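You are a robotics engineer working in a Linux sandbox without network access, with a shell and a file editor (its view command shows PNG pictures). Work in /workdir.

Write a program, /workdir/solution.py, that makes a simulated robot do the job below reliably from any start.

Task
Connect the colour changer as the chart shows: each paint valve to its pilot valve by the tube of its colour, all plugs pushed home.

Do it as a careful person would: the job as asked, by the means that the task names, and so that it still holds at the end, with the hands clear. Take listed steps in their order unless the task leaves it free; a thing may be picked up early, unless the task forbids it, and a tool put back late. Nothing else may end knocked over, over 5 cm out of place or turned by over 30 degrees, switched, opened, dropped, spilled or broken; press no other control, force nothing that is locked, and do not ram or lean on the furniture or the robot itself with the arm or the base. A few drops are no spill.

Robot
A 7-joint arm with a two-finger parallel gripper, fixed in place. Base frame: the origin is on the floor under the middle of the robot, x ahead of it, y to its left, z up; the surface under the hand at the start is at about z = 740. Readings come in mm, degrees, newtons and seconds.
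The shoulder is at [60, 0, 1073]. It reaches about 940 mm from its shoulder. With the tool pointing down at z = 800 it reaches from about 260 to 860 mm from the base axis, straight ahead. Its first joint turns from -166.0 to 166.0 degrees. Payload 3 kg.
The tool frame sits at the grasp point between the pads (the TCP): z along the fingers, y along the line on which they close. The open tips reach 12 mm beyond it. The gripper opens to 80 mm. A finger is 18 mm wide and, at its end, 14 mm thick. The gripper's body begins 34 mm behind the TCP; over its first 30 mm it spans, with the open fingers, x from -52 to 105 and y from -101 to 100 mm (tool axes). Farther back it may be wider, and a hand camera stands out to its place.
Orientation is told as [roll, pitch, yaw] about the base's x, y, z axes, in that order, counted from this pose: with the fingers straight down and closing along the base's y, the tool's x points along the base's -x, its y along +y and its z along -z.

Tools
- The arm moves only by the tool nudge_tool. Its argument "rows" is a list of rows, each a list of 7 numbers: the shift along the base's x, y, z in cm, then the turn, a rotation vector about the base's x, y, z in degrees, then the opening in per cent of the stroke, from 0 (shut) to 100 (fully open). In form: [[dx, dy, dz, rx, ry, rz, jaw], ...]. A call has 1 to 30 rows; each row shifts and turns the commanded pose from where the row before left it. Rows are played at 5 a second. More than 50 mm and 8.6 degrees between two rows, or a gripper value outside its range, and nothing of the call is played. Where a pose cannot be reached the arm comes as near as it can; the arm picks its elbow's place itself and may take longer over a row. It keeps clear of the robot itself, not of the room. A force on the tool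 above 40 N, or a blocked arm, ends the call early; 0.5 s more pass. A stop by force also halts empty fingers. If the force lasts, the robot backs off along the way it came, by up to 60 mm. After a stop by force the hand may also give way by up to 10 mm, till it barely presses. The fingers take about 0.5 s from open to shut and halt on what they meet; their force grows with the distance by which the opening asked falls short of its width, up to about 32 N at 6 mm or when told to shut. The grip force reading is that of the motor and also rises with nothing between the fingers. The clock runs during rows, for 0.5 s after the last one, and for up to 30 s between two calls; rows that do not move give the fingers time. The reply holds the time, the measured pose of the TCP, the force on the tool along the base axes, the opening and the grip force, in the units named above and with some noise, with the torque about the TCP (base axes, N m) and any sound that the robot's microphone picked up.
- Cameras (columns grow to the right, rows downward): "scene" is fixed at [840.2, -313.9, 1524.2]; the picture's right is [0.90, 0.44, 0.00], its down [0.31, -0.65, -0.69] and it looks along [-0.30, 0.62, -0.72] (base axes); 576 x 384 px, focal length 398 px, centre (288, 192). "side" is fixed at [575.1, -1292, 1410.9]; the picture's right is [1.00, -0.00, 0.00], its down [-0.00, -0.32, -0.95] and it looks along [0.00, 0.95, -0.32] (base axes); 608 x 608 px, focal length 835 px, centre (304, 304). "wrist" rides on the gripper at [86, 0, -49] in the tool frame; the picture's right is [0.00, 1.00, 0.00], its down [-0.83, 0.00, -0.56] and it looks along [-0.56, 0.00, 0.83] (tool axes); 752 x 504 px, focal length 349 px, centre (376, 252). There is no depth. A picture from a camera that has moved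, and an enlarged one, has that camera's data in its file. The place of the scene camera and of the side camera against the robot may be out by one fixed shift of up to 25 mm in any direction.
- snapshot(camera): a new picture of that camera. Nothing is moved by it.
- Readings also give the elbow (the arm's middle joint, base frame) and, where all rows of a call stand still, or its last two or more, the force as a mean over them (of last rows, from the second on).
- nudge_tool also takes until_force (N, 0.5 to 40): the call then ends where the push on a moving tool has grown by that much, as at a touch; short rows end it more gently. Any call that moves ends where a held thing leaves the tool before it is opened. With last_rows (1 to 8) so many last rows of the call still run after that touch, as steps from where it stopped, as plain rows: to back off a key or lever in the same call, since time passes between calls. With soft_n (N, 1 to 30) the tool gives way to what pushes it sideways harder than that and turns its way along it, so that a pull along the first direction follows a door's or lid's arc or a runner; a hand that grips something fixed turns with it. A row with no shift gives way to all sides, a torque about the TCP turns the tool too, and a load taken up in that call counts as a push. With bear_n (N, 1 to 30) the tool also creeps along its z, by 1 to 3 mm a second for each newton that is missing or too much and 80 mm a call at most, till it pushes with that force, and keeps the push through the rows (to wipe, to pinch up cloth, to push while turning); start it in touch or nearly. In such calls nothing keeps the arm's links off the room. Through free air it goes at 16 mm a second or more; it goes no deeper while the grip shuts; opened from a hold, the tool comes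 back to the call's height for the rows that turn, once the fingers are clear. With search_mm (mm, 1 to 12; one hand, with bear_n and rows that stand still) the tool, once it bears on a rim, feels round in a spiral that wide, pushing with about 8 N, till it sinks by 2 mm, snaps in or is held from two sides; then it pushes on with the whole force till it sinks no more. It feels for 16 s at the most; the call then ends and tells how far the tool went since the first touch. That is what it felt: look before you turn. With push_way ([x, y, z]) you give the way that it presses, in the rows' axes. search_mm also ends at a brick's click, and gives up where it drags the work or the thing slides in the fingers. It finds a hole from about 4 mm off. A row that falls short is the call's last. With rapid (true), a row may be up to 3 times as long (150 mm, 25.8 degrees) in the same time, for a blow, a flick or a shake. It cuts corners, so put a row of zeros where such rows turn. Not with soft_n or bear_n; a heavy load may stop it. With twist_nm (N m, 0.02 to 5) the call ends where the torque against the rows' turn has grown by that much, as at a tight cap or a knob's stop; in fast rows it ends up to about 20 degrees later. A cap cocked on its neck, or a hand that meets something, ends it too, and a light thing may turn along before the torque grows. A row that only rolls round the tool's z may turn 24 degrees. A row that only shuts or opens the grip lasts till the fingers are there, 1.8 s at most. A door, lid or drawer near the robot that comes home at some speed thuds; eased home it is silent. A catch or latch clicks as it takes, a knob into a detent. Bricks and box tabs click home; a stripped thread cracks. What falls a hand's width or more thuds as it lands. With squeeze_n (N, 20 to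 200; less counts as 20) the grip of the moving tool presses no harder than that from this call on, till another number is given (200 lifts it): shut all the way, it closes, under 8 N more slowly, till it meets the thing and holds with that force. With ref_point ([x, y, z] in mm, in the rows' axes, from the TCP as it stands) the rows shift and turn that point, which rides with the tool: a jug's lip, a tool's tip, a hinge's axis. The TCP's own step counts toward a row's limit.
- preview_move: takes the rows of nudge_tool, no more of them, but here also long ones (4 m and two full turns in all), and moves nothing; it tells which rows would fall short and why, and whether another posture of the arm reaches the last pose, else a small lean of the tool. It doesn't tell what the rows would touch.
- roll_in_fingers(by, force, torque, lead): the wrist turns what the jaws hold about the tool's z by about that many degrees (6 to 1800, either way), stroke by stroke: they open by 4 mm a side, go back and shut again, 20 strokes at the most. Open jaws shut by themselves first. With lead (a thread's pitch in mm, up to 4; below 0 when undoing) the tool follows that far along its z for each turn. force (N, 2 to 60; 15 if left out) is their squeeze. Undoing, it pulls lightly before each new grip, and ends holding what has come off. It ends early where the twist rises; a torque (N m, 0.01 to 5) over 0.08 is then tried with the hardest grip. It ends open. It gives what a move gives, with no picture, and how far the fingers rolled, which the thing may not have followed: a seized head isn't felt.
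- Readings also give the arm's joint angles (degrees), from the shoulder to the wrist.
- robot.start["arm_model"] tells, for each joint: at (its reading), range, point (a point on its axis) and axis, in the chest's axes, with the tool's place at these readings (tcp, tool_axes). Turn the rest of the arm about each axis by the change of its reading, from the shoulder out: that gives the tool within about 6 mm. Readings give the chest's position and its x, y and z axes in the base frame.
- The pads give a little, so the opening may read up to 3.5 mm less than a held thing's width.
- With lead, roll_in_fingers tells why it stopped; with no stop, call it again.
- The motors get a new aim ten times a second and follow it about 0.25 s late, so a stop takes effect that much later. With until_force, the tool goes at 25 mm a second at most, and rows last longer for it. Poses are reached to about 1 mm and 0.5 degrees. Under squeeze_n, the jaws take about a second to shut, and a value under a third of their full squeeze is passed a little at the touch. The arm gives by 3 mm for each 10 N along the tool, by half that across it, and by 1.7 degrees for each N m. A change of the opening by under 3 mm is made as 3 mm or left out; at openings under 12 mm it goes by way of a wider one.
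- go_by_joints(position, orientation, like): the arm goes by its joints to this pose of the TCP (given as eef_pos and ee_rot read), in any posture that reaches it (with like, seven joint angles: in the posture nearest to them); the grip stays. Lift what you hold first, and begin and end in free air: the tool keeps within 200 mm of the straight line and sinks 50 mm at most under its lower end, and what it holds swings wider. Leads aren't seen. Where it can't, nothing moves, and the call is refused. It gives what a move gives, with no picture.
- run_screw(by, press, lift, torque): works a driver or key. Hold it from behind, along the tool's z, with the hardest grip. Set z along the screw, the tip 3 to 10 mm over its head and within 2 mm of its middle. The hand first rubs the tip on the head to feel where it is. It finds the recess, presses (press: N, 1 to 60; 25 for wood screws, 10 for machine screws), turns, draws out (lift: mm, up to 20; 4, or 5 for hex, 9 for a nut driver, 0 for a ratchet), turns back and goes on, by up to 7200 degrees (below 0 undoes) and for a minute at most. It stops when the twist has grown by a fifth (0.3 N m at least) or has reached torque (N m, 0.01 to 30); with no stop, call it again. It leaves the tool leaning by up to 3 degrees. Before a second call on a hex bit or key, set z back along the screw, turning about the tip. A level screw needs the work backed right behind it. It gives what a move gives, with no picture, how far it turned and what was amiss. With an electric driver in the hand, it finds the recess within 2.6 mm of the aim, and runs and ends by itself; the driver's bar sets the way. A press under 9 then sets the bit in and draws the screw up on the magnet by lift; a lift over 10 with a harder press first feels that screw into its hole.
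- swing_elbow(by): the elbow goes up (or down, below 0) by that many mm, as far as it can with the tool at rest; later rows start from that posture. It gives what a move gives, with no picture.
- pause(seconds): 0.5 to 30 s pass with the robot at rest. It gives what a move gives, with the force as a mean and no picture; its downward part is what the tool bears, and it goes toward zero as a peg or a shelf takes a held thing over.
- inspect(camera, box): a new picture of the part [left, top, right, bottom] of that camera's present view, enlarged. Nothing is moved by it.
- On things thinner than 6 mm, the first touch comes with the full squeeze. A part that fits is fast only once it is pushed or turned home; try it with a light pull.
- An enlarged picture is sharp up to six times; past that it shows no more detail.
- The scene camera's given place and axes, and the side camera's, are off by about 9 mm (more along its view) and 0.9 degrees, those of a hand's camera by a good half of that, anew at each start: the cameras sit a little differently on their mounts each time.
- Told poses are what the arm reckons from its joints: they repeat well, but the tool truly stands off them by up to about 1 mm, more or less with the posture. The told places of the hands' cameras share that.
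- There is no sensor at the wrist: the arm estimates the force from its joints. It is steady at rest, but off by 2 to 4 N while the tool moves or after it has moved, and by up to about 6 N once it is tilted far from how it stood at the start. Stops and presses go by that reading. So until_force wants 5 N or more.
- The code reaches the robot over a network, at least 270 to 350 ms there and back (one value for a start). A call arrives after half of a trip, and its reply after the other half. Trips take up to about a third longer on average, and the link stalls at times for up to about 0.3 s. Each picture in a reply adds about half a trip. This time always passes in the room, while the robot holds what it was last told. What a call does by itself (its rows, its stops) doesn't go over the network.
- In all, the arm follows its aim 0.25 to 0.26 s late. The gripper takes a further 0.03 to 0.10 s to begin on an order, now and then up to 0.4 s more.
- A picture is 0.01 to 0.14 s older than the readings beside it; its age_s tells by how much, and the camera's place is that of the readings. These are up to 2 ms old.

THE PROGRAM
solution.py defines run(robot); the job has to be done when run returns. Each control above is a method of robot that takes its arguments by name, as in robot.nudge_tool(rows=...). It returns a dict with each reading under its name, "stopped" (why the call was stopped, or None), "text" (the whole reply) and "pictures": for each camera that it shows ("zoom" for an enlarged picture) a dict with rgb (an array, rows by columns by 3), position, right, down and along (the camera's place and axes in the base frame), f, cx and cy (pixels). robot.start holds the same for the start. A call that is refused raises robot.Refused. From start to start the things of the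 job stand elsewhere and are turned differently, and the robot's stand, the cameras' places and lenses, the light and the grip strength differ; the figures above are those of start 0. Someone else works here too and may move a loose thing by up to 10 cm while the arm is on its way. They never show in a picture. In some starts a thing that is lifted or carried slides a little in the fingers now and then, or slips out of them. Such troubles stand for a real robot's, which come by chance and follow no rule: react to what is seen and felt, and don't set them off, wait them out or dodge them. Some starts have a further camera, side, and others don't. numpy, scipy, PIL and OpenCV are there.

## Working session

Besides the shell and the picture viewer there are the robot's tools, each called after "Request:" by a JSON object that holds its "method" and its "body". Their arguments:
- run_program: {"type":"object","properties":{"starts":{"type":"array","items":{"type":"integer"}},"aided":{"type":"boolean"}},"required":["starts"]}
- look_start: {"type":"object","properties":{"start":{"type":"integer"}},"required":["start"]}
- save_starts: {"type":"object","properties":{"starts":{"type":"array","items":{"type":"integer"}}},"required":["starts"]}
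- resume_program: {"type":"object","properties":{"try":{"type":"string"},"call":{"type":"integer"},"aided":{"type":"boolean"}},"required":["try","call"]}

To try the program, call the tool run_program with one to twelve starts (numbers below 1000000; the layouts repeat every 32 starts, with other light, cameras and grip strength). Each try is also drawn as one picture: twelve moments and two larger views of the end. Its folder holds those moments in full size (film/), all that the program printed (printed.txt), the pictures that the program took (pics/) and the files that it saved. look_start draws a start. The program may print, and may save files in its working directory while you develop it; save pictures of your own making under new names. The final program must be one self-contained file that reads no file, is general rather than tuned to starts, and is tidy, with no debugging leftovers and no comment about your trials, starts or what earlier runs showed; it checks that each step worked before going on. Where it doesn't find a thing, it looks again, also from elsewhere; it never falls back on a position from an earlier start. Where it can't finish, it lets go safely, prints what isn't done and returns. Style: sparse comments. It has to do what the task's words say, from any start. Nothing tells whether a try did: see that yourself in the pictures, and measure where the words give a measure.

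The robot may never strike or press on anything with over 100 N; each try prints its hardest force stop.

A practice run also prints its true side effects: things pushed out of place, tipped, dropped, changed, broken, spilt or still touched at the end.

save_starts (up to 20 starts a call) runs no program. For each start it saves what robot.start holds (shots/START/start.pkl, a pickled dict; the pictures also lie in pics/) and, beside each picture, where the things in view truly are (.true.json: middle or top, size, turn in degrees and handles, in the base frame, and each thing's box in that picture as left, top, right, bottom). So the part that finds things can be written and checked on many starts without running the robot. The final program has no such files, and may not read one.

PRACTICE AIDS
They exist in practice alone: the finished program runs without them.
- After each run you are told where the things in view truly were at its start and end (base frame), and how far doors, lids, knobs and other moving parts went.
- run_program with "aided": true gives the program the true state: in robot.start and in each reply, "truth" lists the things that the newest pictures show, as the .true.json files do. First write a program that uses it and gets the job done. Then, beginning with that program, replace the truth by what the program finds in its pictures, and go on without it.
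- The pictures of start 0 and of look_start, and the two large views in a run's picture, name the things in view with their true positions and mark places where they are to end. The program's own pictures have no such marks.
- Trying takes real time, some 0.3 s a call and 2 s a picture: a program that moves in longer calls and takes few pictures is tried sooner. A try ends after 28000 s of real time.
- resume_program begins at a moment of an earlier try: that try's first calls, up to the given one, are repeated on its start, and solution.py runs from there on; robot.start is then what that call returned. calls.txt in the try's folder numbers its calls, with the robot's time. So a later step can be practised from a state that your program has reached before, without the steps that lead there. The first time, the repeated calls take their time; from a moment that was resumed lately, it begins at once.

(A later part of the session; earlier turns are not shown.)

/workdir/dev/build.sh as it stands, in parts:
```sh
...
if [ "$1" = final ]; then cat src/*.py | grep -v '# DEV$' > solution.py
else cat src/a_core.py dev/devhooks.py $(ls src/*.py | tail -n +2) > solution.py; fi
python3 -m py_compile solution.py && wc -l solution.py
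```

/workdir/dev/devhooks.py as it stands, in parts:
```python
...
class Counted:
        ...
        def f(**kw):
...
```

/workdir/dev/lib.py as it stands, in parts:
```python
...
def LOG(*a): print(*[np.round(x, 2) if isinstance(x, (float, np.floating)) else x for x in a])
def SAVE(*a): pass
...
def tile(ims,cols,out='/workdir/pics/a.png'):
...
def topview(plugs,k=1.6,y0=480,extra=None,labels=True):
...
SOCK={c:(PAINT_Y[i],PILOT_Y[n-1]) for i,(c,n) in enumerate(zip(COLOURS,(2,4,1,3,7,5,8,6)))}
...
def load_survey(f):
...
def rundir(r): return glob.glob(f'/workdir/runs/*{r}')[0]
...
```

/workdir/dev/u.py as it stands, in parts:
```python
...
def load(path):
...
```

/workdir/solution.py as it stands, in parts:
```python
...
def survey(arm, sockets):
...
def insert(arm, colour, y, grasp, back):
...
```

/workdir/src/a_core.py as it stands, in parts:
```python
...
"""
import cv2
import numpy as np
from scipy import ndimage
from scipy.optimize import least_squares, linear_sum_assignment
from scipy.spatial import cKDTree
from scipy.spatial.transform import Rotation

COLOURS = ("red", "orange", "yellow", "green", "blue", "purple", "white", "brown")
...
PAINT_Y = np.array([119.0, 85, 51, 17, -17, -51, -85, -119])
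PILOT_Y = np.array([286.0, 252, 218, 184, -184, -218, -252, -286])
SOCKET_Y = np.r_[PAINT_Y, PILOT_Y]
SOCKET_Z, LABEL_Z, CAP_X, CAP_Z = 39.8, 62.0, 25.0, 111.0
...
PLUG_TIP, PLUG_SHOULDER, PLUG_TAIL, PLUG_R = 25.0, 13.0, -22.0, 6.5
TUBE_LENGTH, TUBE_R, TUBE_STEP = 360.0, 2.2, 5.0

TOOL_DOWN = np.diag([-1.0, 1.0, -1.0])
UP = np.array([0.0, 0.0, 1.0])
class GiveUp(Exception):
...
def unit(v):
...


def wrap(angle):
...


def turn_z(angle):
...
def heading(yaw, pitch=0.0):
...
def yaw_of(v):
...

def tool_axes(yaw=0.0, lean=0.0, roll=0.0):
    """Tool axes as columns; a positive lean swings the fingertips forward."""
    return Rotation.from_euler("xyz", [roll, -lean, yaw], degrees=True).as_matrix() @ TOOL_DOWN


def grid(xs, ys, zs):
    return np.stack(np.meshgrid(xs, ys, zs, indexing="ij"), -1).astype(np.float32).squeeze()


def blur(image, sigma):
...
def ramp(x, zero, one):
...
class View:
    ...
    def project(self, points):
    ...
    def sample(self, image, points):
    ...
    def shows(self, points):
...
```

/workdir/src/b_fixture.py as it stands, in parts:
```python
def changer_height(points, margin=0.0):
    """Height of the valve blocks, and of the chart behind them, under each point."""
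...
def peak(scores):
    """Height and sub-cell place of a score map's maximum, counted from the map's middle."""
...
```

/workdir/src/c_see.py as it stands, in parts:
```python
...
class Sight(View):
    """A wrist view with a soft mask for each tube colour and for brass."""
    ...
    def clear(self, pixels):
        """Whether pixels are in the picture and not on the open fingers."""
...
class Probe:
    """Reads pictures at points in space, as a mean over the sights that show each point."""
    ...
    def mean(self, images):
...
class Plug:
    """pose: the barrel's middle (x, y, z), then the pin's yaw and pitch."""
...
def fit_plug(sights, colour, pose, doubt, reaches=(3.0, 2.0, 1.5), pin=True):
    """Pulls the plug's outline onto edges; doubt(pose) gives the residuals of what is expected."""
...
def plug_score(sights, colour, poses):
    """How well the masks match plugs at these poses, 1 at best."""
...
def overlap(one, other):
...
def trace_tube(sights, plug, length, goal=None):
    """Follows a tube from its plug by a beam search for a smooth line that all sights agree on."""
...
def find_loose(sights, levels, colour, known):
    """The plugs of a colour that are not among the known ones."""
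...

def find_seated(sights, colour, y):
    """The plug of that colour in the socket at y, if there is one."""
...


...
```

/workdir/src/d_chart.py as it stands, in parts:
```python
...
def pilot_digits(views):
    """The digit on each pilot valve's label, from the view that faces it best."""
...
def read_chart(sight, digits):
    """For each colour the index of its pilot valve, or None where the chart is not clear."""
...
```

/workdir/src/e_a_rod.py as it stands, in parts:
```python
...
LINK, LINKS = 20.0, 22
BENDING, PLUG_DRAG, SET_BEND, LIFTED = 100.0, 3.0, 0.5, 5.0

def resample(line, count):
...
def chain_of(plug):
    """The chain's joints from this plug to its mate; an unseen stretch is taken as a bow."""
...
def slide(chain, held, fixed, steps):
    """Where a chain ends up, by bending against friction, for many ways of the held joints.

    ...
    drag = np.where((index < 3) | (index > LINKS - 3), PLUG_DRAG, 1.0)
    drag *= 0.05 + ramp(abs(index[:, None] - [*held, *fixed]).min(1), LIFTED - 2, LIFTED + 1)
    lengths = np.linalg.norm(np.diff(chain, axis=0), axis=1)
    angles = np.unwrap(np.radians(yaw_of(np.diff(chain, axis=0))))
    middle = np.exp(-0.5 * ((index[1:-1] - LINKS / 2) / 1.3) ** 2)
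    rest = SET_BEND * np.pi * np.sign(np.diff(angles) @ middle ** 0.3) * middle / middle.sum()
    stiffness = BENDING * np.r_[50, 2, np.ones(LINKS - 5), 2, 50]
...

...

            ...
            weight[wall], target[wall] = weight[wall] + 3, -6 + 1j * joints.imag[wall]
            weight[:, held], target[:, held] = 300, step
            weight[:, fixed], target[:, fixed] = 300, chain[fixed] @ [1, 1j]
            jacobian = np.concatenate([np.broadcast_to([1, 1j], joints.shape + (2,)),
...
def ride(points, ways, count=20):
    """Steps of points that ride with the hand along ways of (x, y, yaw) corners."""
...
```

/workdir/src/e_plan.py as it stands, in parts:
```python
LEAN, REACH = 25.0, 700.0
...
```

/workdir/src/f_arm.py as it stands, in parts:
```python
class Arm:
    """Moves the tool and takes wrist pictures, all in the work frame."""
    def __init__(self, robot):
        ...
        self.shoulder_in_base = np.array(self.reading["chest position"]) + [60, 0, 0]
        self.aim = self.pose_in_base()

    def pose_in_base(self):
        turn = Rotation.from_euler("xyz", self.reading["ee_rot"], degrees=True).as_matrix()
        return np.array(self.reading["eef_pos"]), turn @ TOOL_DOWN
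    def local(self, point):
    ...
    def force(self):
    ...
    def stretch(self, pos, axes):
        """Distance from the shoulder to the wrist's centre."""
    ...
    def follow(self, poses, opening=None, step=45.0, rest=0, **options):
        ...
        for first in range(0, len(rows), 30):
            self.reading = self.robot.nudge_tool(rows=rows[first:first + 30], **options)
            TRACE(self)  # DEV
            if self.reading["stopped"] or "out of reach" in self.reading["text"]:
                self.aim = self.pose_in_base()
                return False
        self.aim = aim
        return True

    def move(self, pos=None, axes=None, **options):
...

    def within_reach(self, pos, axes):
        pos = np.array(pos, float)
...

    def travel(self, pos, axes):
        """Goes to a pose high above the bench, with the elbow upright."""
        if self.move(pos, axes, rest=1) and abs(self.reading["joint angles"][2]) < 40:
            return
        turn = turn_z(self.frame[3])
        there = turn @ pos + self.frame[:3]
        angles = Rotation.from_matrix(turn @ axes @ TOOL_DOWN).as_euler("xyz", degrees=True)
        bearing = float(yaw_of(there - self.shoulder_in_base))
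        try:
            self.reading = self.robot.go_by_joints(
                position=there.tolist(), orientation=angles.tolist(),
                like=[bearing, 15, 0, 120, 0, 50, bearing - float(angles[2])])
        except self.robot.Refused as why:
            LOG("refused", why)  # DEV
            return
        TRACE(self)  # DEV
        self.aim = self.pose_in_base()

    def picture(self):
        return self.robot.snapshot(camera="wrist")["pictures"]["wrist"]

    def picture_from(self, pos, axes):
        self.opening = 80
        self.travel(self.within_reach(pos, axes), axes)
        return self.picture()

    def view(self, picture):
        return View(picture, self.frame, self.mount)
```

View /workdir/pics/a.png

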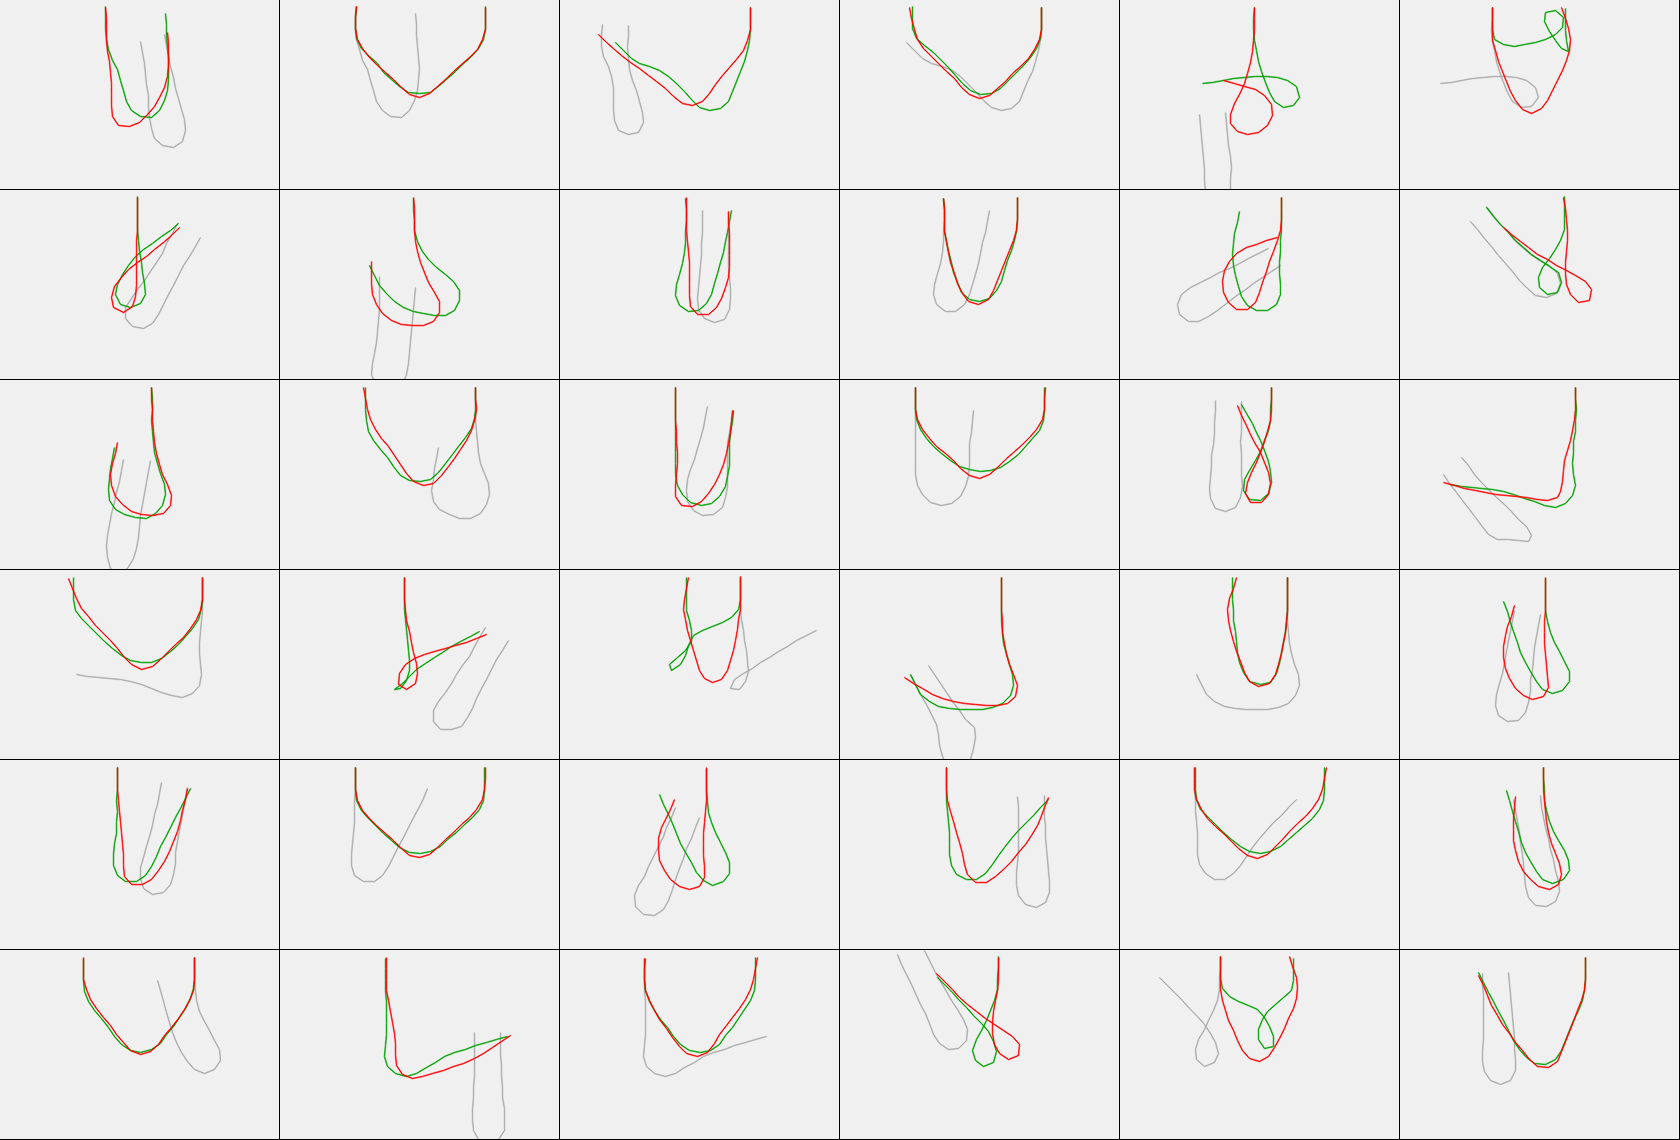

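```bash
cd /workdir && git init -q . 2>/dev/null; printf 'runs\nshots\npics\nstart0\n__pycache__\n' > .gitignore; python3 - <<'E'
def sub(p,*pairs):
    s=open(p).read()
    for a,b in pairs:
        assert s.count(a)==1,(p,a,s.count(a))
        s=s.replace(a,b)
    open(p,'w').write(s)
import inspect
open('dev/ed.py','w').write('''def sub(p,*pairs):
    p='/workdir/src/'+p;s=open(p).read()
    for a,b in pairs:
        assert s.count(a)==1,(p,a,s.count(a))
        s=s.replace(a,b)
    open(p,'w').write(s)
def between(p,a,b,new):
    p='/workdir/src/'+p;s=open(p).read();i=s.index(a);j=s.index(b,i) if b else len(s)
    open(p,'w').write(s[:i]+new+s[j:])
''')
import sys;sys.path.insert(0,'dev')
from ed import sub,between
sub('e_a_rod.py',("BENDING, PLUG_DRAG, SET_BEND, LIFTED = 100.0, 3.0, 0.5, 5.0","BENDING, PLUG_DRAG = 2600.0, 5.0"),
("    drag *= 0.05 + ramp(abs(index[:, None] - [*held, *fixed]).min(1), LIFTED - 2, LIFTED + 1)\n",""),
("SET_BEND * np.pi *","0.95 * np.pi *"),("= 300, step","= 3000, step"),("= 300, chain","= 3000, chain"))
between('a_core.py','def tool_axes','def grid','''def tool_axes(yaw=0.0, lean=0.0, roll=0.0):
    """Tool axes as columns; a positive lean swings the fingertips forward."""
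    angles = np.stack(np.broadcast_arrays(roll, -lean, yaw), -1)
    return Rotation.from_euler("xyz", angles, degrees=True).as_matrix() @ TOOL_DOWN


''')
sub('a_core.py',("from scipy.spatial import cKDTree\n",""))
between('c_see.py','def find_seated',None,'''def seat(y):
    return np.array([-PLUG_SHOULDER, y, SOCKET_Z, 0, 0])


def find_seated(sights, colour, y, latched):
    """The plug of that colour in the socket at y, if there is one."""
    plug = Plug(colour, seat(y))
    plug.score, plug.socket = 1.0, y
    near = [sight for sight in sights if sight.clear(sight.project(plug.pos))]
    share = Probe(near, grid([-20, -15, -10], [y - 3, y + 3], SOCKET_Z)).mask(colour).mean() if near else 0
    if latched and share < 0.5: LOG("weak seated", colour, y, share)  # DEV
    if latched or share < 0.3:
        return plug if latched and share > 0.15 else None
    plug.pose, support = fit_plug(near, colour, seat(y), lambda pose: (pose - seat(y)) * [0.02, 0.3, 0.5, 0.1, 0.2],
                                  pin=False)
    ferrule = Probe(near, plug.along(np.array([-16.0, -19]))).mask("brass").mean()
    return plug if support > 0.35 and ferrule > 0.3 and (abs(plug.pose - seat(y)) < IN_SOCKET).all() else None


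def find_plugs(sights, sockets, latched, known=()):
    """The known plugs and all others in sight; sockets gives each colour's two y."""
    known = list(known)
    for colour, ys in sockets.items():
        for y in ys:
            if all(plug.socket != y for plug in known) and sum(plug.colour == colour for plug in known) < 2:
                known += filter(None, [find_seated(sights, colour, y, y in latched)])
    levels = []
    for z in (PLUG_R, 17, 28, SOCKET_Z) if len(known) < len(SOCKET_Y) else ():
        points = grid(np.arange(-340, 120, 2.0), np.arange(-600, 600, 2.0), z)
        probe = Probe(sights, points)
        by_brass = ramp(cv2.dilate(probe.mask("brass"), np.ones((21, 21))), 0.2, 0.6)
        levels.append((points, probe, by_brass * (changer_height(points) == 0)))
    loose = [plug for colour in COLOURS for plug in find_loose(sights, levels, colour, known)]
    for plug in sorted(loose, key=lambda plug: -plug.score):
        if not any(overlap(plug, other) for other in known):
            plug.socket = next((y for y in sockets[plug.colour]
                                if (abs(plug.pose - seat(y)) < IN_SOCKET).all()), None)
            known.append(plug)
    return known


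def join_up(sights, found):
    """Pairs the plugs and traces their tubes. A hidden mate is added, with no score, at its tube's end."""
    plugs, full = list(found), int(TUBE_LENGTH / TUBE_STEP) + 1
    for plug in found:
        plug.mate = next((p for p in found if p.colour == plug.colour and p is not plug), None)
        plug.tube = None
    for plug in found:
        if plug.tube is not None:
            continue
        goal = plug.mate and plug.mate.along(PLUG_TAIL)
        line, backing = trace_tube(sights, plug, TUBE_LENGTH, goal)
        seen = ndimage.uniform_filter1d(backing, 7) > 0.25
        seen[:4] = True
        plug.tube = line[np.logical_and.accumulate(seen)]
        if plug.mate is None:
            yaw = yaw_of(plug.tube[-1] - plug.tube[-4])
            end = plug.tube[-1] + (TUBE_STEP * (full - len(plug.tube)) - PLUG_TAIL) * heading(yaw)
            plug.mate = Plug(plug.colour, [*end[:2], PLUG_R, yaw, 0])
            plug.mate.mate, plug.mate.tube = plug, plug.mate.along(np.array([PLUG_TAIL]))
            plugs.append(plug.mate)
        elif seen.all() and np.linalg.norm(line[-1] - goal) < 12:
            plug.mate.tube = np.vstack([goal, line[-2::-1]])
    return plugs


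''')
sub('a_core.py',("TUBE_LENGTH, TUBE_R","IN_SOCKET = np.array([11, 4, 5, 14, 18])\nTUBE_LENGTH, TUBE_R"))
sub('f_arm.py',
('''        self.aim = self.pose_in_base()

    def pose_in_base''','''        self.aim = self.pose_in_base()
        self.heard = set()

    def pose_in_base'''),
('''            self.reading = self.robot.nudge_tool(rows=rows[first:first + 30], **options)
            TRACE(self)  # DEV
            if self.reading["stopped"] or "out of reach" in self.reading["text"]:
                self.aim = self.pose_in_base()
                return False
        self.aim = aim
        return True
''','''            self.note(self.robot.nudge_tool(rows=rows[first:first + 30], **options))
            if self.reading["stopped"] or "out of reach" in self.reading["text"]:
                return False
        if "bear_n" not in options:
            self.aim = aim
        return True

    def note(self, reading):
        self.reading = reading
        self.aim = self.pose_in_base()
        for line in reading["text"].splitlines():
            if line.startswith("heard:"):
                self.heard |= {sound for sound in ("snap", "pop") if sound in line}
        TRACE(self)  # DEV

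    def settle(self, pos, axes=None, **options):
        """Goes to a pose in free air and counts further moves from where the tool comes to rest."""
        done = self.move(pos, axes, rest=2, **options)
        self.aim = self.pose_in_base()
        return done
'''))
between('f_arm.py','    def within_reach','    def view','''    def travel(self, pos, axes):
        """Goes to a pose high above the bench, with the elbow upright."""
        if self.pos[2] < 100:
            self.move(np.r_[self.pos[:2], 135])
        if self.move(pos, axes, opening=80, rest=1) and abs(self.reading["joint angles"][2]) < 40:
            return
        turn = turn_z(self.frame[3])
        there = turn @ pos + self.frame[:3]
        angles = Rotation.from_matrix(turn @ axes @ TOOL_DOWN).as_euler("xyz", degrees=True)
        bearing = float(yaw_of(there - self.shoulder_in_base))
        like = [bearing, 15, 0, 120, 0, 50, float(wrap(bearing - angles[2]))]
        with suppress(self.robot.Refused):
            self.note(self.robot.go_by_joints(position=there.tolist(), orientation=angles.tolist(), like=like))
            self.settle(None)

    def picture(self):
        return self.robot.snapshot(camera="wrist")["pictures"]["wrist"]

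    def inward(self, pos):
        return unit((self.local(self.shoulder_in_base) - pos) * [1, 1, 0])

    def picture_from(self, pos, axes):
        while self.stretch(pos, axes) > REACH - 20:
            pos = pos + 5 * self.inward(pos)
        self.travel(pos, axes)
        return self.picture()

    def picture_of(self, target, eye):
        """A picture of a point, from as near to eye as the arm reaches."""
        while True:
            along = unit(np.subtract(target, eye))
            roll = np.arcsin(np.clip(along[1] / CAMERA_ALONG[2], -0.7, 0.7))
            lean = np.arctan2(along[0], -along[2]) + np.arctan2(CAMERA_ALONG[0], CAMERA_ALONG[2] * np.cos(roll))
            axes = tool_axes(0, np.degrees(lean), np.degrees(roll))
            pos = eye - axes @ CAMERA_AT
            if self.stretch(pos, axes) <= REACH - 20:
                return self.picture_from(pos, axes)
            eye = eye + 5 * self.inward(pos)

''')
sub('a_core.py',("import cv2\n","from contextlib import suppress\n\nimport cv2\n"),("TOOL_DOWN = ","# The arm\nREACH = 700.0\nCAMERA_AT, CAMERA_ALONG = np.array([86, 0, -48.5]), np.array([-0.562, 0, 0.827])\nTOOL_DOWN = "))
E
mv src/e_a_rod.py src/e1_rod.py; rm src/e_plan.py
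cat > src/e2_plan.py <<'E'
LEAN, CARRY_Z = 25.0, 75.0
GRIP_BACK, GRIP_ABOVE = 5.5, 9.2
BLOCKED = 4.0
HAND = np.array([(x * u, y * v, z) for u in (-1, 1) for v in (-1, -0.5, 0, 0.5, 1)
                 for x, y, z in ((9, 28, 12), (10, 40, -24), (20, 102, -34), (20, 102, -70), (28, 102, -110))]
                + [(x, y * v, z) for v in (-1, 0, 1)
                   for x, y, z in ((-52, 17, -48), (-52, 17, -86), (98, 45, -49), (113, 45, -70))])


class Grasp:
    """spot: the point to be held; pos: the tool's place."""

    def __init__(self, spot, pos, yaw, lean, opening, cost):
        self.spot, self.pos, self.yaw, self.lean, self.opening, self.cost = spot, pos, yaw, lean, opening, cost

    @property
    def axes(self):
        return tool_axes(self.yaw, self.lean)

    @property
    def hover(self):
        return self.pos - 65 * self.axes[:, 2]


class Move:
    """Takes a plug to a socket or, without one, lays plug or tube elsewhere; way: (x, y, yaw) corners."""

    def __init__(self, plug, grasp, way, cost, socket=None, by_tube=False, height=CARRY_Z):
        self.plug, self.grasp, self.way, self.cost = plug, grasp, way, cost
        self.socket, self.by_tube, self.height = socket, by_tube, height

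    def poses(self):
        return [(np.array([x, y, self.height]), tool_axes(yaw, self.grasp.lean)) for x, y, yaw in self.way]


def plug_beads(plug):
    """Obstacles are rows of (x, y, z, radius, rigid)."""
    stations = np.arange(-20, 24, 3.0)
    radii = np.interp(stations, [-22, -14, -10, 10, 14], [3, 4.5, PLUG_R, PLUG_R, 2.5])
    return np.c_[plug.along(stations), radii, np.full(len(radii), plug.socket is not None)]


def tube_beads(plug):
    index = np.arange(len(plug.tube))
    return np.c_[plug.tube.clip([-1e4, -1e4, TUBE_R]), np.full(len(index), TUBE_R),
                 (index < 2) & (plug.socket is not None)]


def beads(plugs, but=None):
    rows = [part(plug) for plug in plugs if plug.colour != but for part in (plug_beads, tube_beads)]
    return np.vstack(rows + [[-999.0, 0, 0, 0, 0]])


def far_end(plug):
    """Beads of the mate and of the tube beyond this plug's trace."""
    return np.vstack([plug_beads(plug.mate), tube_beads(plug.mate)[:max(68 - len(plug.tube), 0)]])


def crowding(pos, axes, opening, things, doubt=0.0):
    """Cost of what the fingers would meet on their way in to each of several grasps."""
    x, y, z = np.moveaxis((things[:, :3] - pos[:, None]) @ axes, -1, 0)

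    def gap(thickness):
        outside = np.stack([abs(x) - 9, abs(y) - opening[:, None] / 2 - thickness, z - 12])
        return np.linalg.norm(outside.clip(0), axis=0) + outside.max(0).clip(None, 0) - things[:, 3]

    tip, flank = gap(14.5), gap(14.5 + 12 * ramp(z, -6, -24))
    room = np.where(things[:, 4] > 0, flank, tip + 2 * ramp(things[:, 2], 10, 20)).min(1)
    return (0.7 * (3 - room).clip(0) + 0.05 * (-flank.min(1)).clip(0)
            + 0.3 * ramp(room, 10, 0) + doubt * ramp(room, 25, 3))


def hand_cost(arm, pos, axes):
    points = pos[:, None] + HAND @ axes.swapaxes(1, 2)
    height = changer_height(points, 3)
    hits = ((height > 0) & (points[..., 2] < height + 3)).any(1)
    return np.where(hits | (arm.stretch(pos, axes) > REACH), np.inf, 0)


def laid(plug, chain, socket):
    """The two plugs as they would lie with the chain, the first one in that socket or loose."""
    line = resample(chain[2:-2], int(TUBE_LENGTH / TUBE_STEP) + 1)
    droop = (SOCKET_Z - TUBE_R) * np.cos(np.pi / 2 * ramp(TUBE_STEP * np.arange(len(line)), 0, 120)) ** 2
    tube = np.c_[line, 4 + droop * (socket is not None) + droop[::-1] * (plug.mate.socket is not None)]
    pair = []
    for joints, own, y in ((chain, tube, socket), (chain[::-1], tube[::-1], plug.mate.socket)):
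        pose = [*(0.1 * joints[0] + 0.9 * joints[1]), PLUG_R, yaw_of(joints[0] - joints[2]), 0]
        pair.append(Plug(plug.colour, pose if y is None else seat(y)))
        pair[-1].tube, pair[-1].socket, pair[-1].score = own, y, 1.0
    pair[0].mate, pair[1].mate = pair[1], pair[0]
    return pair


def crosses_itself(chain):
    joints = chain @ [1, 1j]
    side = ((joints - joints[:-1, None]) * np.diff(joints).conj()[:, None]).imag
    straddles = side[:, :-1] * side[:, 1:] < -1e-3
    return (straddles & straddles.T).any()


def winding(chain):
    return wrap(np.diff(yaw_of(np.diff(chain, axis=0)))).sum()


def anchored(plug):
    return [] if plug.mate.socket is None else [LINKS - 2, LINKS - 1, LINKS]


class Planner:
    """Chooses moves that leave the other loose plugs free to be grasped."""

    def __init__(self, arm, sockets):
        self.arm, self.sockets = arm, sockets
        self.tried = []

    def best(self, colour, spot, pos, yaw, lean, opening, cost, things, doubt=0.0):
        axes = tool_axes(yaw, lean)
        things = things[np.linalg.norm(things[:, :2] - spot[:2], axis=1).argsort()[:150]]
        cost = cost + crowding(pos, axes, opening, things, doubt) + hand_cost(self.arm, pos, axes)
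        for move in self.tried:
            if move.plug.colour == colour and np.linalg.norm((move.grasp.spot - spot)[:2]) < 12:
                cost = cost + 0.7 + (abs(yaw - move.grasp.yaw) < 7)
        i = cost.argmin()
        return Grasp(spot, pos[i], yaw[i], lean[i], opening[i], cost[i])

    def plug_grasp(self, plug, others, doubt=0.0):
        """The best grasp from which a plug can be pushed home."""
        things = np.vstack([others, tube_beads(plug)[6:], far_end(plug)])
        close = things[abs(things[:, :2] - plug.pos[:2]).max(1) < 35]
        offsets = close[:, None, :3] - plug.along(np.arange(-20, 25, 4.0))
        covered = (np.linalg.norm(offsets[..., :2], axis=-1) < close[:, 3:4] + 3) & (offsets[..., 2] > 2)
        skew, back, lean = grid(np.arange(-40, 41, 10), [3, GRIP_BACK, 8.5], LEAN).reshape(-1, 3).T
        yaw, slant = plug.pose[3] + skew, np.radians(abs(skew))
        pos = plug.along(2 - back) - 2 * heading(yaw)
        pos[:, 2] = GRIP_ABOVE + np.where(pos[:, 2] > PLUG_R + 2, pos[:, 2], PLUG_R)
        opening = 2 * (PLUG_R / np.cos(slant) + 11 * np.tan(slant) + 2.5)
        cost = ((skew / 32) ** 2 + abs(back - GRIP_BACK) / 8 + (yaw / 80) ** 4 + (plug.pose[4] / 9) ** 2
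                + 1.5 * covered.any())
        return self.best(plug.colour, plug.pos, pos, yaw, lean, opening, cost, things, doubt)

    def shifting_grasp(self, colour, spot, direction, radius, things):
        """The best grasp of a plug or tube that is only to be laid elsewhere."""
        skew, turn, lean = grid([-40, -20, 0, 20, 40], [0, 180], [0, LEAN]).reshape(-1, 3).T
        yaw, slant = wrap(direction + skew + turn), np.radians(abs(skew))
        pos = spot + (lean / 12)[:, None] * heading(yaw)
        pos[:, 2] = np.maximum(12.7 + lean / 9, spot[2] + 6)
        opening = 2 * (radius / np.cos(slant) + 9 * np.tan(slant) + 4)
        cost = (skew / 45) ** 2 + (yaw / 110) ** 4 + lean / 50
        return self.best(colour, spot, pos, yaw, lean, opening, cost, things)

    def trouble(self, plugs, among, doubt=0.5):
        """How hard the loose ones of some plugs are to grasp."""
        return sum(min(self.plug_grasp(plug, beads(among, plug.colour), doubt).cost, BLOCKED)
                   if plug.score else BLOCKED for plug in plugs if plug.socket is None)

    def insertion(self, plug, y, plugs):
        others = [other for other in plugs if other.colour != plug.colour]
        grasp = self.plug_grasp(plug, beads(others))
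        x0, y0 = grasp.hover[:2]
        out = min(x0, -70, -25 - 105 * np.sin(np.radians(min(abs(grasp.yaw), 90))))
        way = [(x0, y0, grasp.yaw), (out, y0, grasp.yaw), (-70, y, 0)]
        move = Move(plug, grasp, way, 1.3 * grasp.cost, socket=y)
        if grasp.cost > BLOCKED:
            return move
        chain = chain_of(plug)
        steps = ride(chain[:3], [[(*grasp.pos[:2], plug.pose[3]), *way, (-PLUG_SHOULDER - GRIP_BACK, y, 0)]])
        chain = slide(chain, [0, 1, 2], anchored(plug), steps)[0]
        pair = laid(plug, chain, y)
        harm = self.trouble(others, others + pair) - self.trouble(others, plugs)
        move.cost += max(harm, 0.25 * harm)
        if plug.mate.socket is not None:
            move.cost -= 0.5
            return move
        second = sum(self.sockets[plug.colour]) - y
        move.cost += 6 * (abs(winding(chain) - 180 * np.sign(y - second)) > 180) + 2.5 * crosses_itself(chain)
        move.cost += 0.4 * self.trouble(pair, others, 1.0)
        move.cost += 0.4 * min(self.insertion(pair[1], second, others + pair).cost, 1.3 * BLOCKED)
        return move

    def finished_shape(self, colour):
        ys = self.sockets[colour]
        half = abs(ys[1] - ys[0]) / 2
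        depth = 0.9 * np.sqrt((TUBE_LENGTH / 2) ** 2 - half ** 2)
        share = np.linspace(-1, 1, 41)
        line = np.c_[-35 - depth * (1 - share ** 2) ** 0.8, np.mean(ys) + share * (ys[1] - ys[0]) / 2]
        plug = Plug(colour, seat(ys[0]))
        plug.mate = Plug(colour, seat(ys[1]))
        plug.mate.socket = ys[1]
        return laid(plug, np.pad(line, ((2, 2), (0, 0))), ys[0])

    def handles(self, plug, others):
        """Up to three places near a plug to shift it by: (grasp, held joints, whether on the tube)."""
        own, found = tube_beads(plug), []
        others = np.vstack([others, far_end(plug)])
        if plug.score:
            grasp = self.shifting_grasp(plug.colour, plug.pos, plug.pose[3], PLUG_R, np.vstack([others, own[6:]]))
            found.append((grasp.cost - 0.5, grasp, [0, 1, 2], False))
        seen = plug if len(plug.tube) >= len(plug.mate.tube) else plug.mate
        own, others = tube_beads(seen), np.vstack([others[:-len(far_end(plug))], far_end(seen), plug_beads(seen)])
        for i in range(2, len(own) - 3, 2):
            things = np.vstack([others, own[:max(i - 7, 0)], own[i + 8:]])
            grasp = self.shifting_grasp(plug.colour, own[i, :3], yaw_of(own[i - 1] - own[i + 1]), TUBE_R, things)
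            arc = TUBE_STEP * i if seen is plug else TUBE_LENGTH - TUBE_STEP * i
            joint = 2 + int(arc / LINK)
            found.append((grasp.cost + arc / 120, grasp, [joint, joint + 1], True))
        chosen = []
        for _, grasp, joints, by_tube in sorted(found, key=lambda item: item[0]):
            if grasp.cost < 2 * BLOCKED and all(abs(joints[0] - other[1][0]) > 2 for other in chosen):
                chosen.append((grasp, joints, by_tube))
        return chosen[:3]

    def shifts(self, plug, plugs):
        """Moves that bring a plug to where it lies free and will stay so."""
        others = [other for other in plugs if other.colour != plug.colour]
        things = beads(others)
        unfinished = {other.colour for other in others if other.socket is None}
        later = [other for other in others if other.colour not in unfinished]
        later += [other for colour in unfinished for other in self.finished_shape(colour)]

        def trouble(pair):
            return self.trouble(pair, others, 1.5) + 0.5 * self.trouble(pair, later, 1.5)

        if trouble([plug]) < 1.9:
            return
        chain, before = chain_of(plug), trouble([plug, plug.mate])
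        for grasp, joints, by_tube in self.handles(plug, things):
            start = np.r_[grasp.pos[:2], grasp.yaw]
            straighten = np.clip(-yaw_of(chain[joints[0]] - chain[joints[-1]]), -100 - grasp.yaw, 100 - grasp.yaw)
            turns = [0, straighten] if joints[0] < 7 and abs(straighten) > 25 else [0]
            ends = start + grid(np.arange(-180, 91, 45), np.arange(-135, 136, 45), turns).reshape(-1, 3)
            places = np.c_[ends[:, :2], np.full(len(ends), 16)]
            fits = hand_cost(self.arm, places, tool_axes(ends[:, 2], grasp.lean)) == 0
            ends = ends[fits & (ends[:, 0] > -270) & (ends[:, 0] < -60) & (abs(ends[:, 1]) < 420)]
            if len(ends) == 0:
                continue
            steps = ride(chain[joints], [[start, end] for end in ends], 10)
            for end, result in zip(ends, slide(chain, joints, anchored(plug), steps)):
                taut = np.linalg.norm(end[:2] - chain[-3]) > LINK * (LINKS - 2 - joints[-1]) - 45
                if taut and anchored(plug):
                    continue
                path = np.linspace(start, end, 12)
                beside = np.linalg.norm(things[:, None, :2] - path[:, :2], axis=-1).min(1) < 30
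                height = max([30, grasp.pos[2], *(things[beside, 2] + things[beside, 3] + 16)])
                cost = 3 + grasp.cost + 0.5 * by_tube + 0.7 * (trouble(laid(plug, result, None)) - before)
                cost += np.linalg.norm(end - start) / 250 + joints[0] / 12 + 2 * crosses_itself(result)
                cost += (-235 - result[[1, -2], 0]).clip(0).sum() / 10 + (-300 - result[:, 0]).clip(0).mean() / 15
                cost += hand_cost(self.arm, np.c_[path[:, :2], np.full(12, height)],
                                  tool_axes(path[:, 2], grasp.lean)).max()
                yield Move(plug, grasp, [start, end], cost, by_tube=by_tube, height=height)

    def choose(self, plugs):
        loose = [plug for plug in plugs if plug.socket is None]
        moves = [self.insertion(plug, y, plugs) for plug in loose for y in self.sockets[plug.colour]
                 if plug.score and y != plug.mate.socket]
        if all(move.cost > 2.5 for move in moves):
            moves += [move for plug in loose for move in self.shifts(plug, plugs)]
        for m in sorted(moves, key=lambda m: m.cost)[:2] + sorted(moves, key=lambda m: (m.socket is None, m.cost))[:3]: LOG("  option", m.plug.colour, m.plug.pose, m.socket, m.by_tube, m.cost, m.grasp.cost, np.array(m.way[-1]))  # DEV
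        return min((move for move in moves if move.cost < 3 * BLOCKED), key=lambda move: move.cost, default=None)


E
cat > src/h_job.py <<'E'
def read_wiring(arm):
    """For each colour the y of its paint valve's socket and of its pilot valve's."""
    def sight(pos, lean):
        return Sight(arm.picture_from(np.array(pos), tool_axes(0, lean)), arm.frame, arm.mount)

    for back, aside, up in ((0, 0, 0), (20, 50, 20), (20, -50, 20), (-10, 0, 40), (40, 0, -10)):
        digits = pilot_digits([sight([-100 - back, y + aside / 3, 150], 22) for y in (-235, 235)])
        pilots = digits is not None and read_chart(sight([-40 - back, aside, 325 + up], 35), digits)
        if pilots:
            return {colour: (y, PILOT_Y[pilots[colour]]) for colour, y in zip(COLOURS, PAINT_Y)}
    raise GiveUp("the chart could not be read")


def find_hole(view, y):
    """The middle of a socket, from the strip of its ring that shows between the shut fingers."""
    def strip(margin):
        return grid(0, np.arange(-5.7 - margin, 5.71 + margin, cell), np.arange(-4.5 - margin, 11 + margin, cell))

    cell, centre = 0.15, np.array([0, y, SOCKET_Z])
    radius = np.linalg.norm(strip(0), axis=-1)
    template = blur((radius > 5.75) & (radius < 8.5), 2.5)
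    patch = view.sample(view.rgb, centre + strip(20 * cell))
    score, shift = peak(cv2.matchTemplate(patch[..., 0] - patch[..., 2], template, cv2.TM_CCOEFF_NORMED))
    LOG("hole", score, shift * cell)  # DEV
    return centre + (score > 0.7) * np.r_[0, shift * cell]


class Job:
    def __init__(self, arm):
        self.arm = arm
        self.sockets, self.latched = {}, set()
        self.looks = 0

    def sight(self, picture):
        return Sight(picture, self.arm.frame, self.arm.mount)

    def sweep(self, stations):
        stations = stations[::-1] if self.arm.pos[1] > 0 else stations
        return [self.sight(self.arm.picture_of(target, eye)) for target, eye in stations]

    def overhead(self):
        self.looks += 1
        ys = np.linspace(-370, 370, 8) + 20 * (self.looks % 3 - 1)
        return self.sweep([([-100, y, 0], [-205, y, 265]) if n % 2 else ([-85, y, 0], [-115, y, 290])
                           for n, y in enumerate(ys)])

    def aslant(self):
        ys = np.linspace(-420, 420, 10) + 20 * (self.looks % 3 - 1)
        return self.sweep([([-110, y, 0], [-250, 0.9 * y, 175]) if n % 2 else ([-160, y, 0], [-190, 0.8 * y, 300])
                           for n, y in enumerate(ys)])

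    def holds_plug(self):
        return 9 < self.arm.width < 13.5

    def let_go(self):
        arm = self.arm
        arm.move(opening=max(arm.width + 7.5, 14) if arm.opening < arm.width - 1 else None)
        arm.move(arm.pos - 60 * arm.axes[:, 2], step=20)

    def offset_seen(self, move):
        """How far to the side the thing to be grasped now lies; None if it is not there."""
        plug, grasp = move.plug, move.grasp
        sight, side = self.sight(self.arm.picture()), grasp.axes[:, 1]
        if move.by_tube:
            offsets = np.arange(-5, 5.1, 0.5)
            mask = sight.sample(sight.masks[plug.colour], grasp.spot + offsets[:, None] * side)
            LOG("hover tube", mask.max(), mask @ offsets / (mask.sum() + 1e-6))  # DEV
            return side * np.clip(mask @ offsets / mask.sum(), -2, 2) if mask.max() > 0.3 else None
        pose, support = fit_plug([sight], plug.colour, plug.pose,
                                 lambda pose: (pose - plug.pose) * [0.3, 0.3, 1, 0.1, 0.5])
        aside, score = (pose[:3] - plug.pos) @ side, plug_score([sight] * 2, plug.colour, plug.pose)
        LOG("hover", pose - plug.pose, aside, support, score)  # DEV
        if support < 0.3 or score < 0.2 or abs(aside) > 3.5 or abs(pose[3] - plug.pose[3]) > 12:
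            return None
        return side * aside

    def pick(self, move):
        arm, grasp = self.arm, move.grasp
        arm.travel(np.r_[grasp.hover[:2], 150], grasp.axes)
        offset = self.offset_seen(move) if arm.settle(grasp.hover, grasp.axes) else None
        if offset is None:
            return False
        pos = grasp.pos + offset
        arm.move(opening=grasp.opening)
        arm.move(pos - move.by_tube * 1.2 * UP, grasp.axes, until_force=10)
        LOG("down", arm.pos - pos, arm.force)  # DEV
        if np.linalg.norm(arm.pos - pos) < 3:
            arm.move(opening=1.5 * move.by_tube, rest=1)
            LOG("shut", arm.width)  # DEV
            if 2 < arm.width < 6.5 if move.by_tube else self.holds_plug():
                return True
        self.let_go()
        return False

    def lay_down(self):
        arm = self.arm
        arm.move(np.r_[arm.pos[:2], 17], until_force=8)
        self.let_go()

    def shift(self, move):
        self.arm.follow(move.poses(), step=20, until_force=11)
        LOG("shifted", self.arm.pos, self.arm.force, self.arm.width)  # DEV
        self.lay_down()

    def push_home(self):
        """Pushes the held plug on from partly in, and tries it with a light pull."""
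        arm = self.arm
        line = arm.pos * [0, 1, 1]
        for reach in (-8, -4):
            if "snap" in arm.heard and reach > -8:
                break
            arm.move(line + [reach, 0, 0], step=2.5, until_force=27, rest=1)
            LOG("push", arm.pos, arm.force, arm.heard)  # DEV
        home = line + [arm.pos[0] - 0.5, 0, 0]
        arm.move(home, step=5)
        slack = arm.force[0]
        arm.move(home - [3.5, 0, 0], step=4, rest=2)
        firm = arm.force[0] - slack > 5 and home[0] - arm.pos[0] < 1.8
        LOG("pull", arm.pos - home, arm.force[0], slack, firm, arm.heard)  # DEV
        arm.move(home + [1, 0, 0], step=5)
        done = "snap" in arm.heard and "pop" not in arm.heard
        arm.heard.clear()
        return done, firm

    def press(self, y, x):
        """Grips a plug that sits in its socket with its barrel's middle at x, and pushes it home."""
        arm = self.arm
        arm.move(np.array([x - 8, y, SOCKET_Z + GRIP_ABOVE - 1]), until_force=10)
        arm.move(opening=0, rest=1)
        arm.heard.clear()
        if self.holds_plug() and any(self.push_home()):
            self.latched.add(y)
        self.let_go()

    def press_again(self, plug):
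        arm, axes = self.arm, tool_axes(0, LEAN)
        hover = np.array([plug.pos[0] - 8, plug.socket, SOCKET_Z + GRIP_ABOVE]) - 45 * axes[:, 2]
        arm.travel(np.r_[hover[:2], 150], axes)
        if arm.settle(hover, axes, opening=19):
            self.press(plug.socket, plug.pos[0])

    def measure_held(self, colour, y, held):
        """The held plug and the socket's hole, from one close picture."""
        arm = self.arm
        sight = self.sight(arm.robot.inspect(camera="wrist", box=[253, 320, 499, 485])["pictures"]["zoom"])
        expected = np.r_[arm.pos + held, 0, 0]

        def doubt(pose):
            return np.tile((pose - expected) * [0.4, 0.03, 0.03, 0.1, 0.015], 10)

        fits = [fit_plug([sight], colour, expected + [0, 0, dz, 0, pitch], doubt, reaches=(3, 2, 1, 0.6))
                for dz, pitch in ((0, 0), (0, 10), (0, -10), (-3, 0))]
        pose, support = max(fits, key=lambda fit: fit[1] - 0.002 * abs(fit[0][4]))
        LOG("held", pose - expected, support, arm.width, [round(float(f[0][4]), 1) for f in fits])  # DEV
        return Plug(colour, pose if support > 0.3 else expected), find_hole(sight, y)

    def enter(self, move):
        """Sets the held plug's pin into the socket."""
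        arm, y, axes = self.arm, move.socket, tool_axes(0, LEAN)
        held = np.array([(move.plug.pos - move.grasp.pos) @ heading(move.grasp.yaw), 0, -GRIP_ABOVE])
        front = np.array([-14 - PLUG_TIP, y, SOCKET_Z - 12]) - held
        arm.move(np.r_[front[:2], 65], axes)
        for attempt in range(2):
            if not arm.settle(front, axes, step=12) or not self.holds_plug():
                return False
            plug, hole = self.measure_held(move.plug.colour, y, held)
            if abs(plug.pose[4]) > 12:
                return False
            mouth = arm.pos + hole - plug.along(PLUG_TIP)
            level = arm.pos + hole - plug.along(-3.0)
            near = mouth - [5, 0, 0]
            arm.move(mouth - [10, 0, 0], step=8)
            arm.settle(near, step=8)
            if abs(arm.pos - near)[1:].max() > 0.5:
                arm.settle(near)
            free = arm.force[0]
            arm.heard.discard("snap")
            arm.follow([(mouth + [3, 0, 0], None), (np.r_[mouth[0] + 8, level[1:]], None)], step=2, until_force=12)
            LOG("entry", arm.pos - mouth, arm.force[0] - free)  # DEV
            if attempt and arm.pos[0] < mouth[0] + 4:
                arm.move(bear_n=12, search_mm=4, push_way=heading(arm.frame[3]).tolist())
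                LOG("search", arm.pos - mouth, arm.force[0] - free)  # DEV
            if arm.pos[0] > mouth[0] + 4 or "snap" in arm.heard:
                return self.holds_plug()
            arm.move(mouth - [12, 0, 0], step=5)
        return False

    def connect(self, move):
        arm = self.arm
        if not arm.follow(move.poses(), step=20) or not self.holds_plug():
            LOG("CARRY FAILED", arm.width, arm.reading["stopped"])  # DEV
            self.lay_down() if arm.width > 2 else self.let_go()
        elif not self.enter(move):
            LOG("ENTER FAILED", arm.width, arm.reading["stopped"])  # DEV
            if arm.width > 2:
                arm.follow(move.poses()[::-1] + [(move.grasp.pos + 20 * UP, None)], step=20)
                self.lay_down()
            else:
                self.let_go()
        else:
            self.heed_pop()
            if self.push_home()[0]:
                self.latched.add(move.socket)
            else: LOG("NO SNAP")  # DEV
            self.let_go()

    def heed_pop(self):
        """A plug that was heard to come out may be any of them."""
        if "pop" in self.arm.heard:
            LOG("POP")  # DEV
            self.latched.clear()
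            self.arm.heard.discard("pop")

    def next_move(self, planner):
        sights = self.overhead()
        found = find_plugs(sights, self.sockets, self.latched)
        plugs = join_up(sights, found)
        SAVE("survey", (self.arm.frame, self.arm.mount, [(p.colour, p.pose, p.tube, p.socket, p.score) for p in plugs]))  # DEV
        LOG("survey", len(found), "seated", sum(p.socket is not None for p in plugs), "latched", len(self.latched))  # DEV
        move = planner.choose(plugs)
        if len(found) < len(SOCKET_Y) and (move is None or move.socket is None):
            more = self.aslant()
            found = find_plugs(more, self.sockets, self.latched, found)
            plugs = join_up(sights + more, found)
            SAVE("survey", (self.arm.frame, self.arm.mount, [(p.colour, p.pose, p.tube, p.socket, p.score) for p in plugs]))  # DEV
            LOG("SURVEY2", len(found))  # DEV
            move = planner.choose(plugs)
        return plugs, move

    def work(self):
        arm = self.arm
        calibrate(arm, find_changer(arm))
        self.sockets = read_wiring(arm)
        planner, idle, presses = Planner(arm, self.sockets), 0, []
        for _ in range(60):
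            plugs, move = self.next_move(planner)
            self.latched &= {plug.socket for plug in plugs}
            if len(self.latched) == len(SOCKET_Y):
                return
            unsure = [plug for plug in plugs
                      if plug.socket not in {None, *self.latched} and presses.count(plug.socket) < 4]
            idle = 0 if move or unsure else idle + 1
            if idle == 3:
                raise GiveUp("no further plug could be found and grasped")
            for plug in unsure:
                LOG("PRESS", plug.colour, plug.pose)  # DEV
                presses.append(plug.socket)
                self.press_again(plug)
            if move and not unsure:
                LOG("PICK" if move.socket else "DRAG", move.plug.colour, move.plug.pose, "to", move.socket or np.array(move.way[-1]), move.grasp.pos, move.grasp.yaw, move.grasp.lean, move.by_tube, "cost", move.cost, move.grasp.cost)  # DEV
                planner.tried.append(move)
                if self.pick(move):
                    self.shift(move) if move.socket is None else self.connect(move)
                else: LOG("PICK FAILED")  # DEV
            self.heed_pop()
        raise GiveUp("too many attempts failed")


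def run(robot):
    robot = Counted(robot)  # DEV
    arm = Arm(robot)
    job = Job(arm)
    try:
        job.work()
        print("All eight tubes are connected as the chart shows.")
    except (GiveUp, robot.Refused) as reason:
        if arm.pos[2] < 100:
            job.lay_down() if arm.opening < 5 and arm.pos[0] < -40 else job.let_go()
            arm.move(arm.pos + 100 * UP)
        open_ones = [colour for colour in COLOURS if not job.latched >= set(job.sockets.get(colour, [None]))]
        print(f"Not done: {', '.join(open_ones)} ({reason}).")
E
cat >> dev/lib.py <<'E'
def TRACE(*a): pass
def fake_arm(r,frame):
    s=int(r.split('start')[1])%32
    class R: start=pickle.load(open(f'/workdir/shots/{s}/start.pkl','rb'))
    a=Arm(R);a.frame=frame;return a
E
cat > dev/t8.py <<'E'
# planner rollouts on the model
import lib
from lib import *
lib.LOG=lambda *a:0
ims=[]
for r,idx in [(a.split(':')[0],int(a.split(':')[1])) for a in sys.argv[1:]]:
    frame,mount,plugs=load_survey(sorted(glob.glob(rundir(r)+'/*survey.pkl'))[idx]);plugs=[p for p in plugs if p.mate]
    P=Planner(fake_arm(r,frame),SOCK);out=[]
    for n in range(26):
        t=time.time();m=P.choose(plugs)
        if m is None: break
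        p=m.plug;ch=chain_of(p);P.tried.append(m)
        if m.socket: j=[0,1,2];way=[(*m.grasp.pos[:2],p.pose[3]),*m.way,(-18.5,m.socket,0)]
        else:
            k=np.linalg.norm((ch[1:]+ch[:-1])/2-m.grasp.spot[:2],axis=1).argmin();j=[k,k+1] if m.by_tube else [0,1,2];way=m.way
        res=slide(ch,j,anchored(p),ride(ch[j],[way]))[0]
        if not m.socket:
            def ex(im,Q):
                cv2.arrowedLine(im,Q(way[0]),Q(way[1]),(0,0,0),2);cv2.polylines(im,[np.array([Q(q) for q in res])],False,(255,0,255),1)
            ims.append(topview(plugs,.62,extra=ex,labels=False))
        plugs=[q for q in plugs if q.colour!=p.colour]+laid(p,res,m.socket)
        out.append(f"{p.colour[:3]}>{m.socket or 'DRAG'}({m.cost:.1f},{time.time()-t:.0f}s)")
    print(r,sum(p.socket is None for p in plugs),' '.join(out))
if ims: tile(ims,3)
E
cd dev && python3 t8.py 009_start0:0 009_start12:0 009_start18:0 009_start25:1 009_start0:-1 009_start12:-1 009_start25:-1
```

```text
009_start0 0 blu>-252.0(0.4,3s) pur>-184.0(-0.2,3s) pur>-51.0(-0.5,2s) bro>-119.0(-0.2,2s) bro>-218.0(-1.4,2s) blu>-17.0(0.0,2s) whi>-85.0(0.1,2s) whi>-286.0(-0.2,1s) gre>17.0(1.8,1s) red>119.0(2.3,1s) yel>DRAG(1.2,4s) gre>218.0(1.3,0s) ora>85.0(0.9,0s) red>252.0(0.9,0s) ora>184.0(1.9,0s) yel>DRAG(1.7,1s) yel>51.0(0.3,0s) yel>286.0(0.2,0s)
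009_start12 0 yel>51.0(-0.0,3s) ora>85.0(0.3,3s) ora>184.0(0.2,2s) yel>286.0(1.1,2s) blu>-17.0(1.7,2s) red>119.0(2.2,1s) red>252.0(0.0,1s) blu>DRAG(1.7,4s) whi>-85.0(2.3,1s) pur>-184.0(0.3,1s) blu>-252.0(-0.7,0s) pur>-51.0(-0.4,0s) whi>-286.0(-0.3,0s) bro>-119.0(0.2,0s) bro>-218.0(0.0,0s) gre>17.0(3.7,1s) gre>DRAG(4.2,0s) gre>DRAG(4.5,0s) gre>DRAG(4.3,0s) gre>DRAG(4.7,0s) gre>DRAG(4.3,0s) gre>DRAG(4.4,0s) gre>DRAG(4.0,0s) gre>218.0(2.2,0s)
009_start18 0 gre>17.0(1.6,3s) blu>-17.0(2.1,2s) pur>DRAG(0.9,7s) pur>-184.0(1.6,2s) gre>DRAG(1.9,6s) ora>85.0(2.1,1s) yel>51.0(1.1,1s) yel>286.0(-0.5,1s) gre>218.0(-0.5,1s) ora>184.0(1.0,0s) blu>DRAG(2.7,2s) pur>-51.0(-0.4,0s) whi>-85.0(-0.1,0s) whi>-286.0(-0.4,0s) blu>-252.0(-0.5,0s) bro>-119.0(0.5,0s) bro>-218.0(0.2,0s)
009_start25 0 yel>51.0(-0.3,2s) blu>-17.0(2.0,2s) whi>-286.0(2.1,1s) gre>17.0(2.5,1s) ora>DRAG(0.6,5s) red>DRAG(0.9,5s) red>119.0(1.9,1s) gre>DRAG(1.0,4s) ora>85.0(1.7,0s) gre>218.0(-0.5,0s) red>252.0(-0.2,0s) ora>184.0(1.7,0s) pur>DRAG(1.3,2s) whi>DRAG(2.0,2s) blu>-252.0(-0.5,0s) whi>-85.0(-0.5,0s) pur>DRAG(0.9,1s) pur>-51.0(-0.2,0s) pur>-184.0(-0.5,0s)
009_start0 0 whi>DRAG(0.3,1s) whi>-85.0(-0.5,0s) gre>DRAG(0.4,1s) gre>218.0(-0.5,0s) ora>DRAG(6.5,0s) bro>DRAG(6.9,0s) bro>DRAG(3.6,1s) bro>-119.0(-0.5,0s) ora>DRAG(6.9,0s) ora>DRAG(2.3,0s) ora>85.0(-0.2,0s)
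009_start12 0 gre>DRAG(0.3,3s) gre>218.0(-0.5,0s) pur>DRAG(1.0,2s) pur>DRAG(-3.6,2s) pur>-51.0(0.2,0s) pur>-184.0(-0.3,0s) red>DRAG(6.3,0s) red>DRAG(6.6,0s) red>DRAG(6.9,0s) red>DRAG(2.8,0s) red>119.0(-0.0,0s)
009_start25 0 ora>DRAG(0.1,3s) pur>DRAG(0.5,3s) pur>DRAG(0.4,2s) pur>-184.0(0.0,0s) pur>-51.0(-0.3,0s) gre>DRAG(1.0,1s) gre>218.0(-0.4,0s) ora>DRAG(1.8,1s) ora>85.0(0.1,0s) ora>184.0(-0.2,0s) blu>DRAG(2.7,0s) blu>-17.0(-0.2,0s)
```

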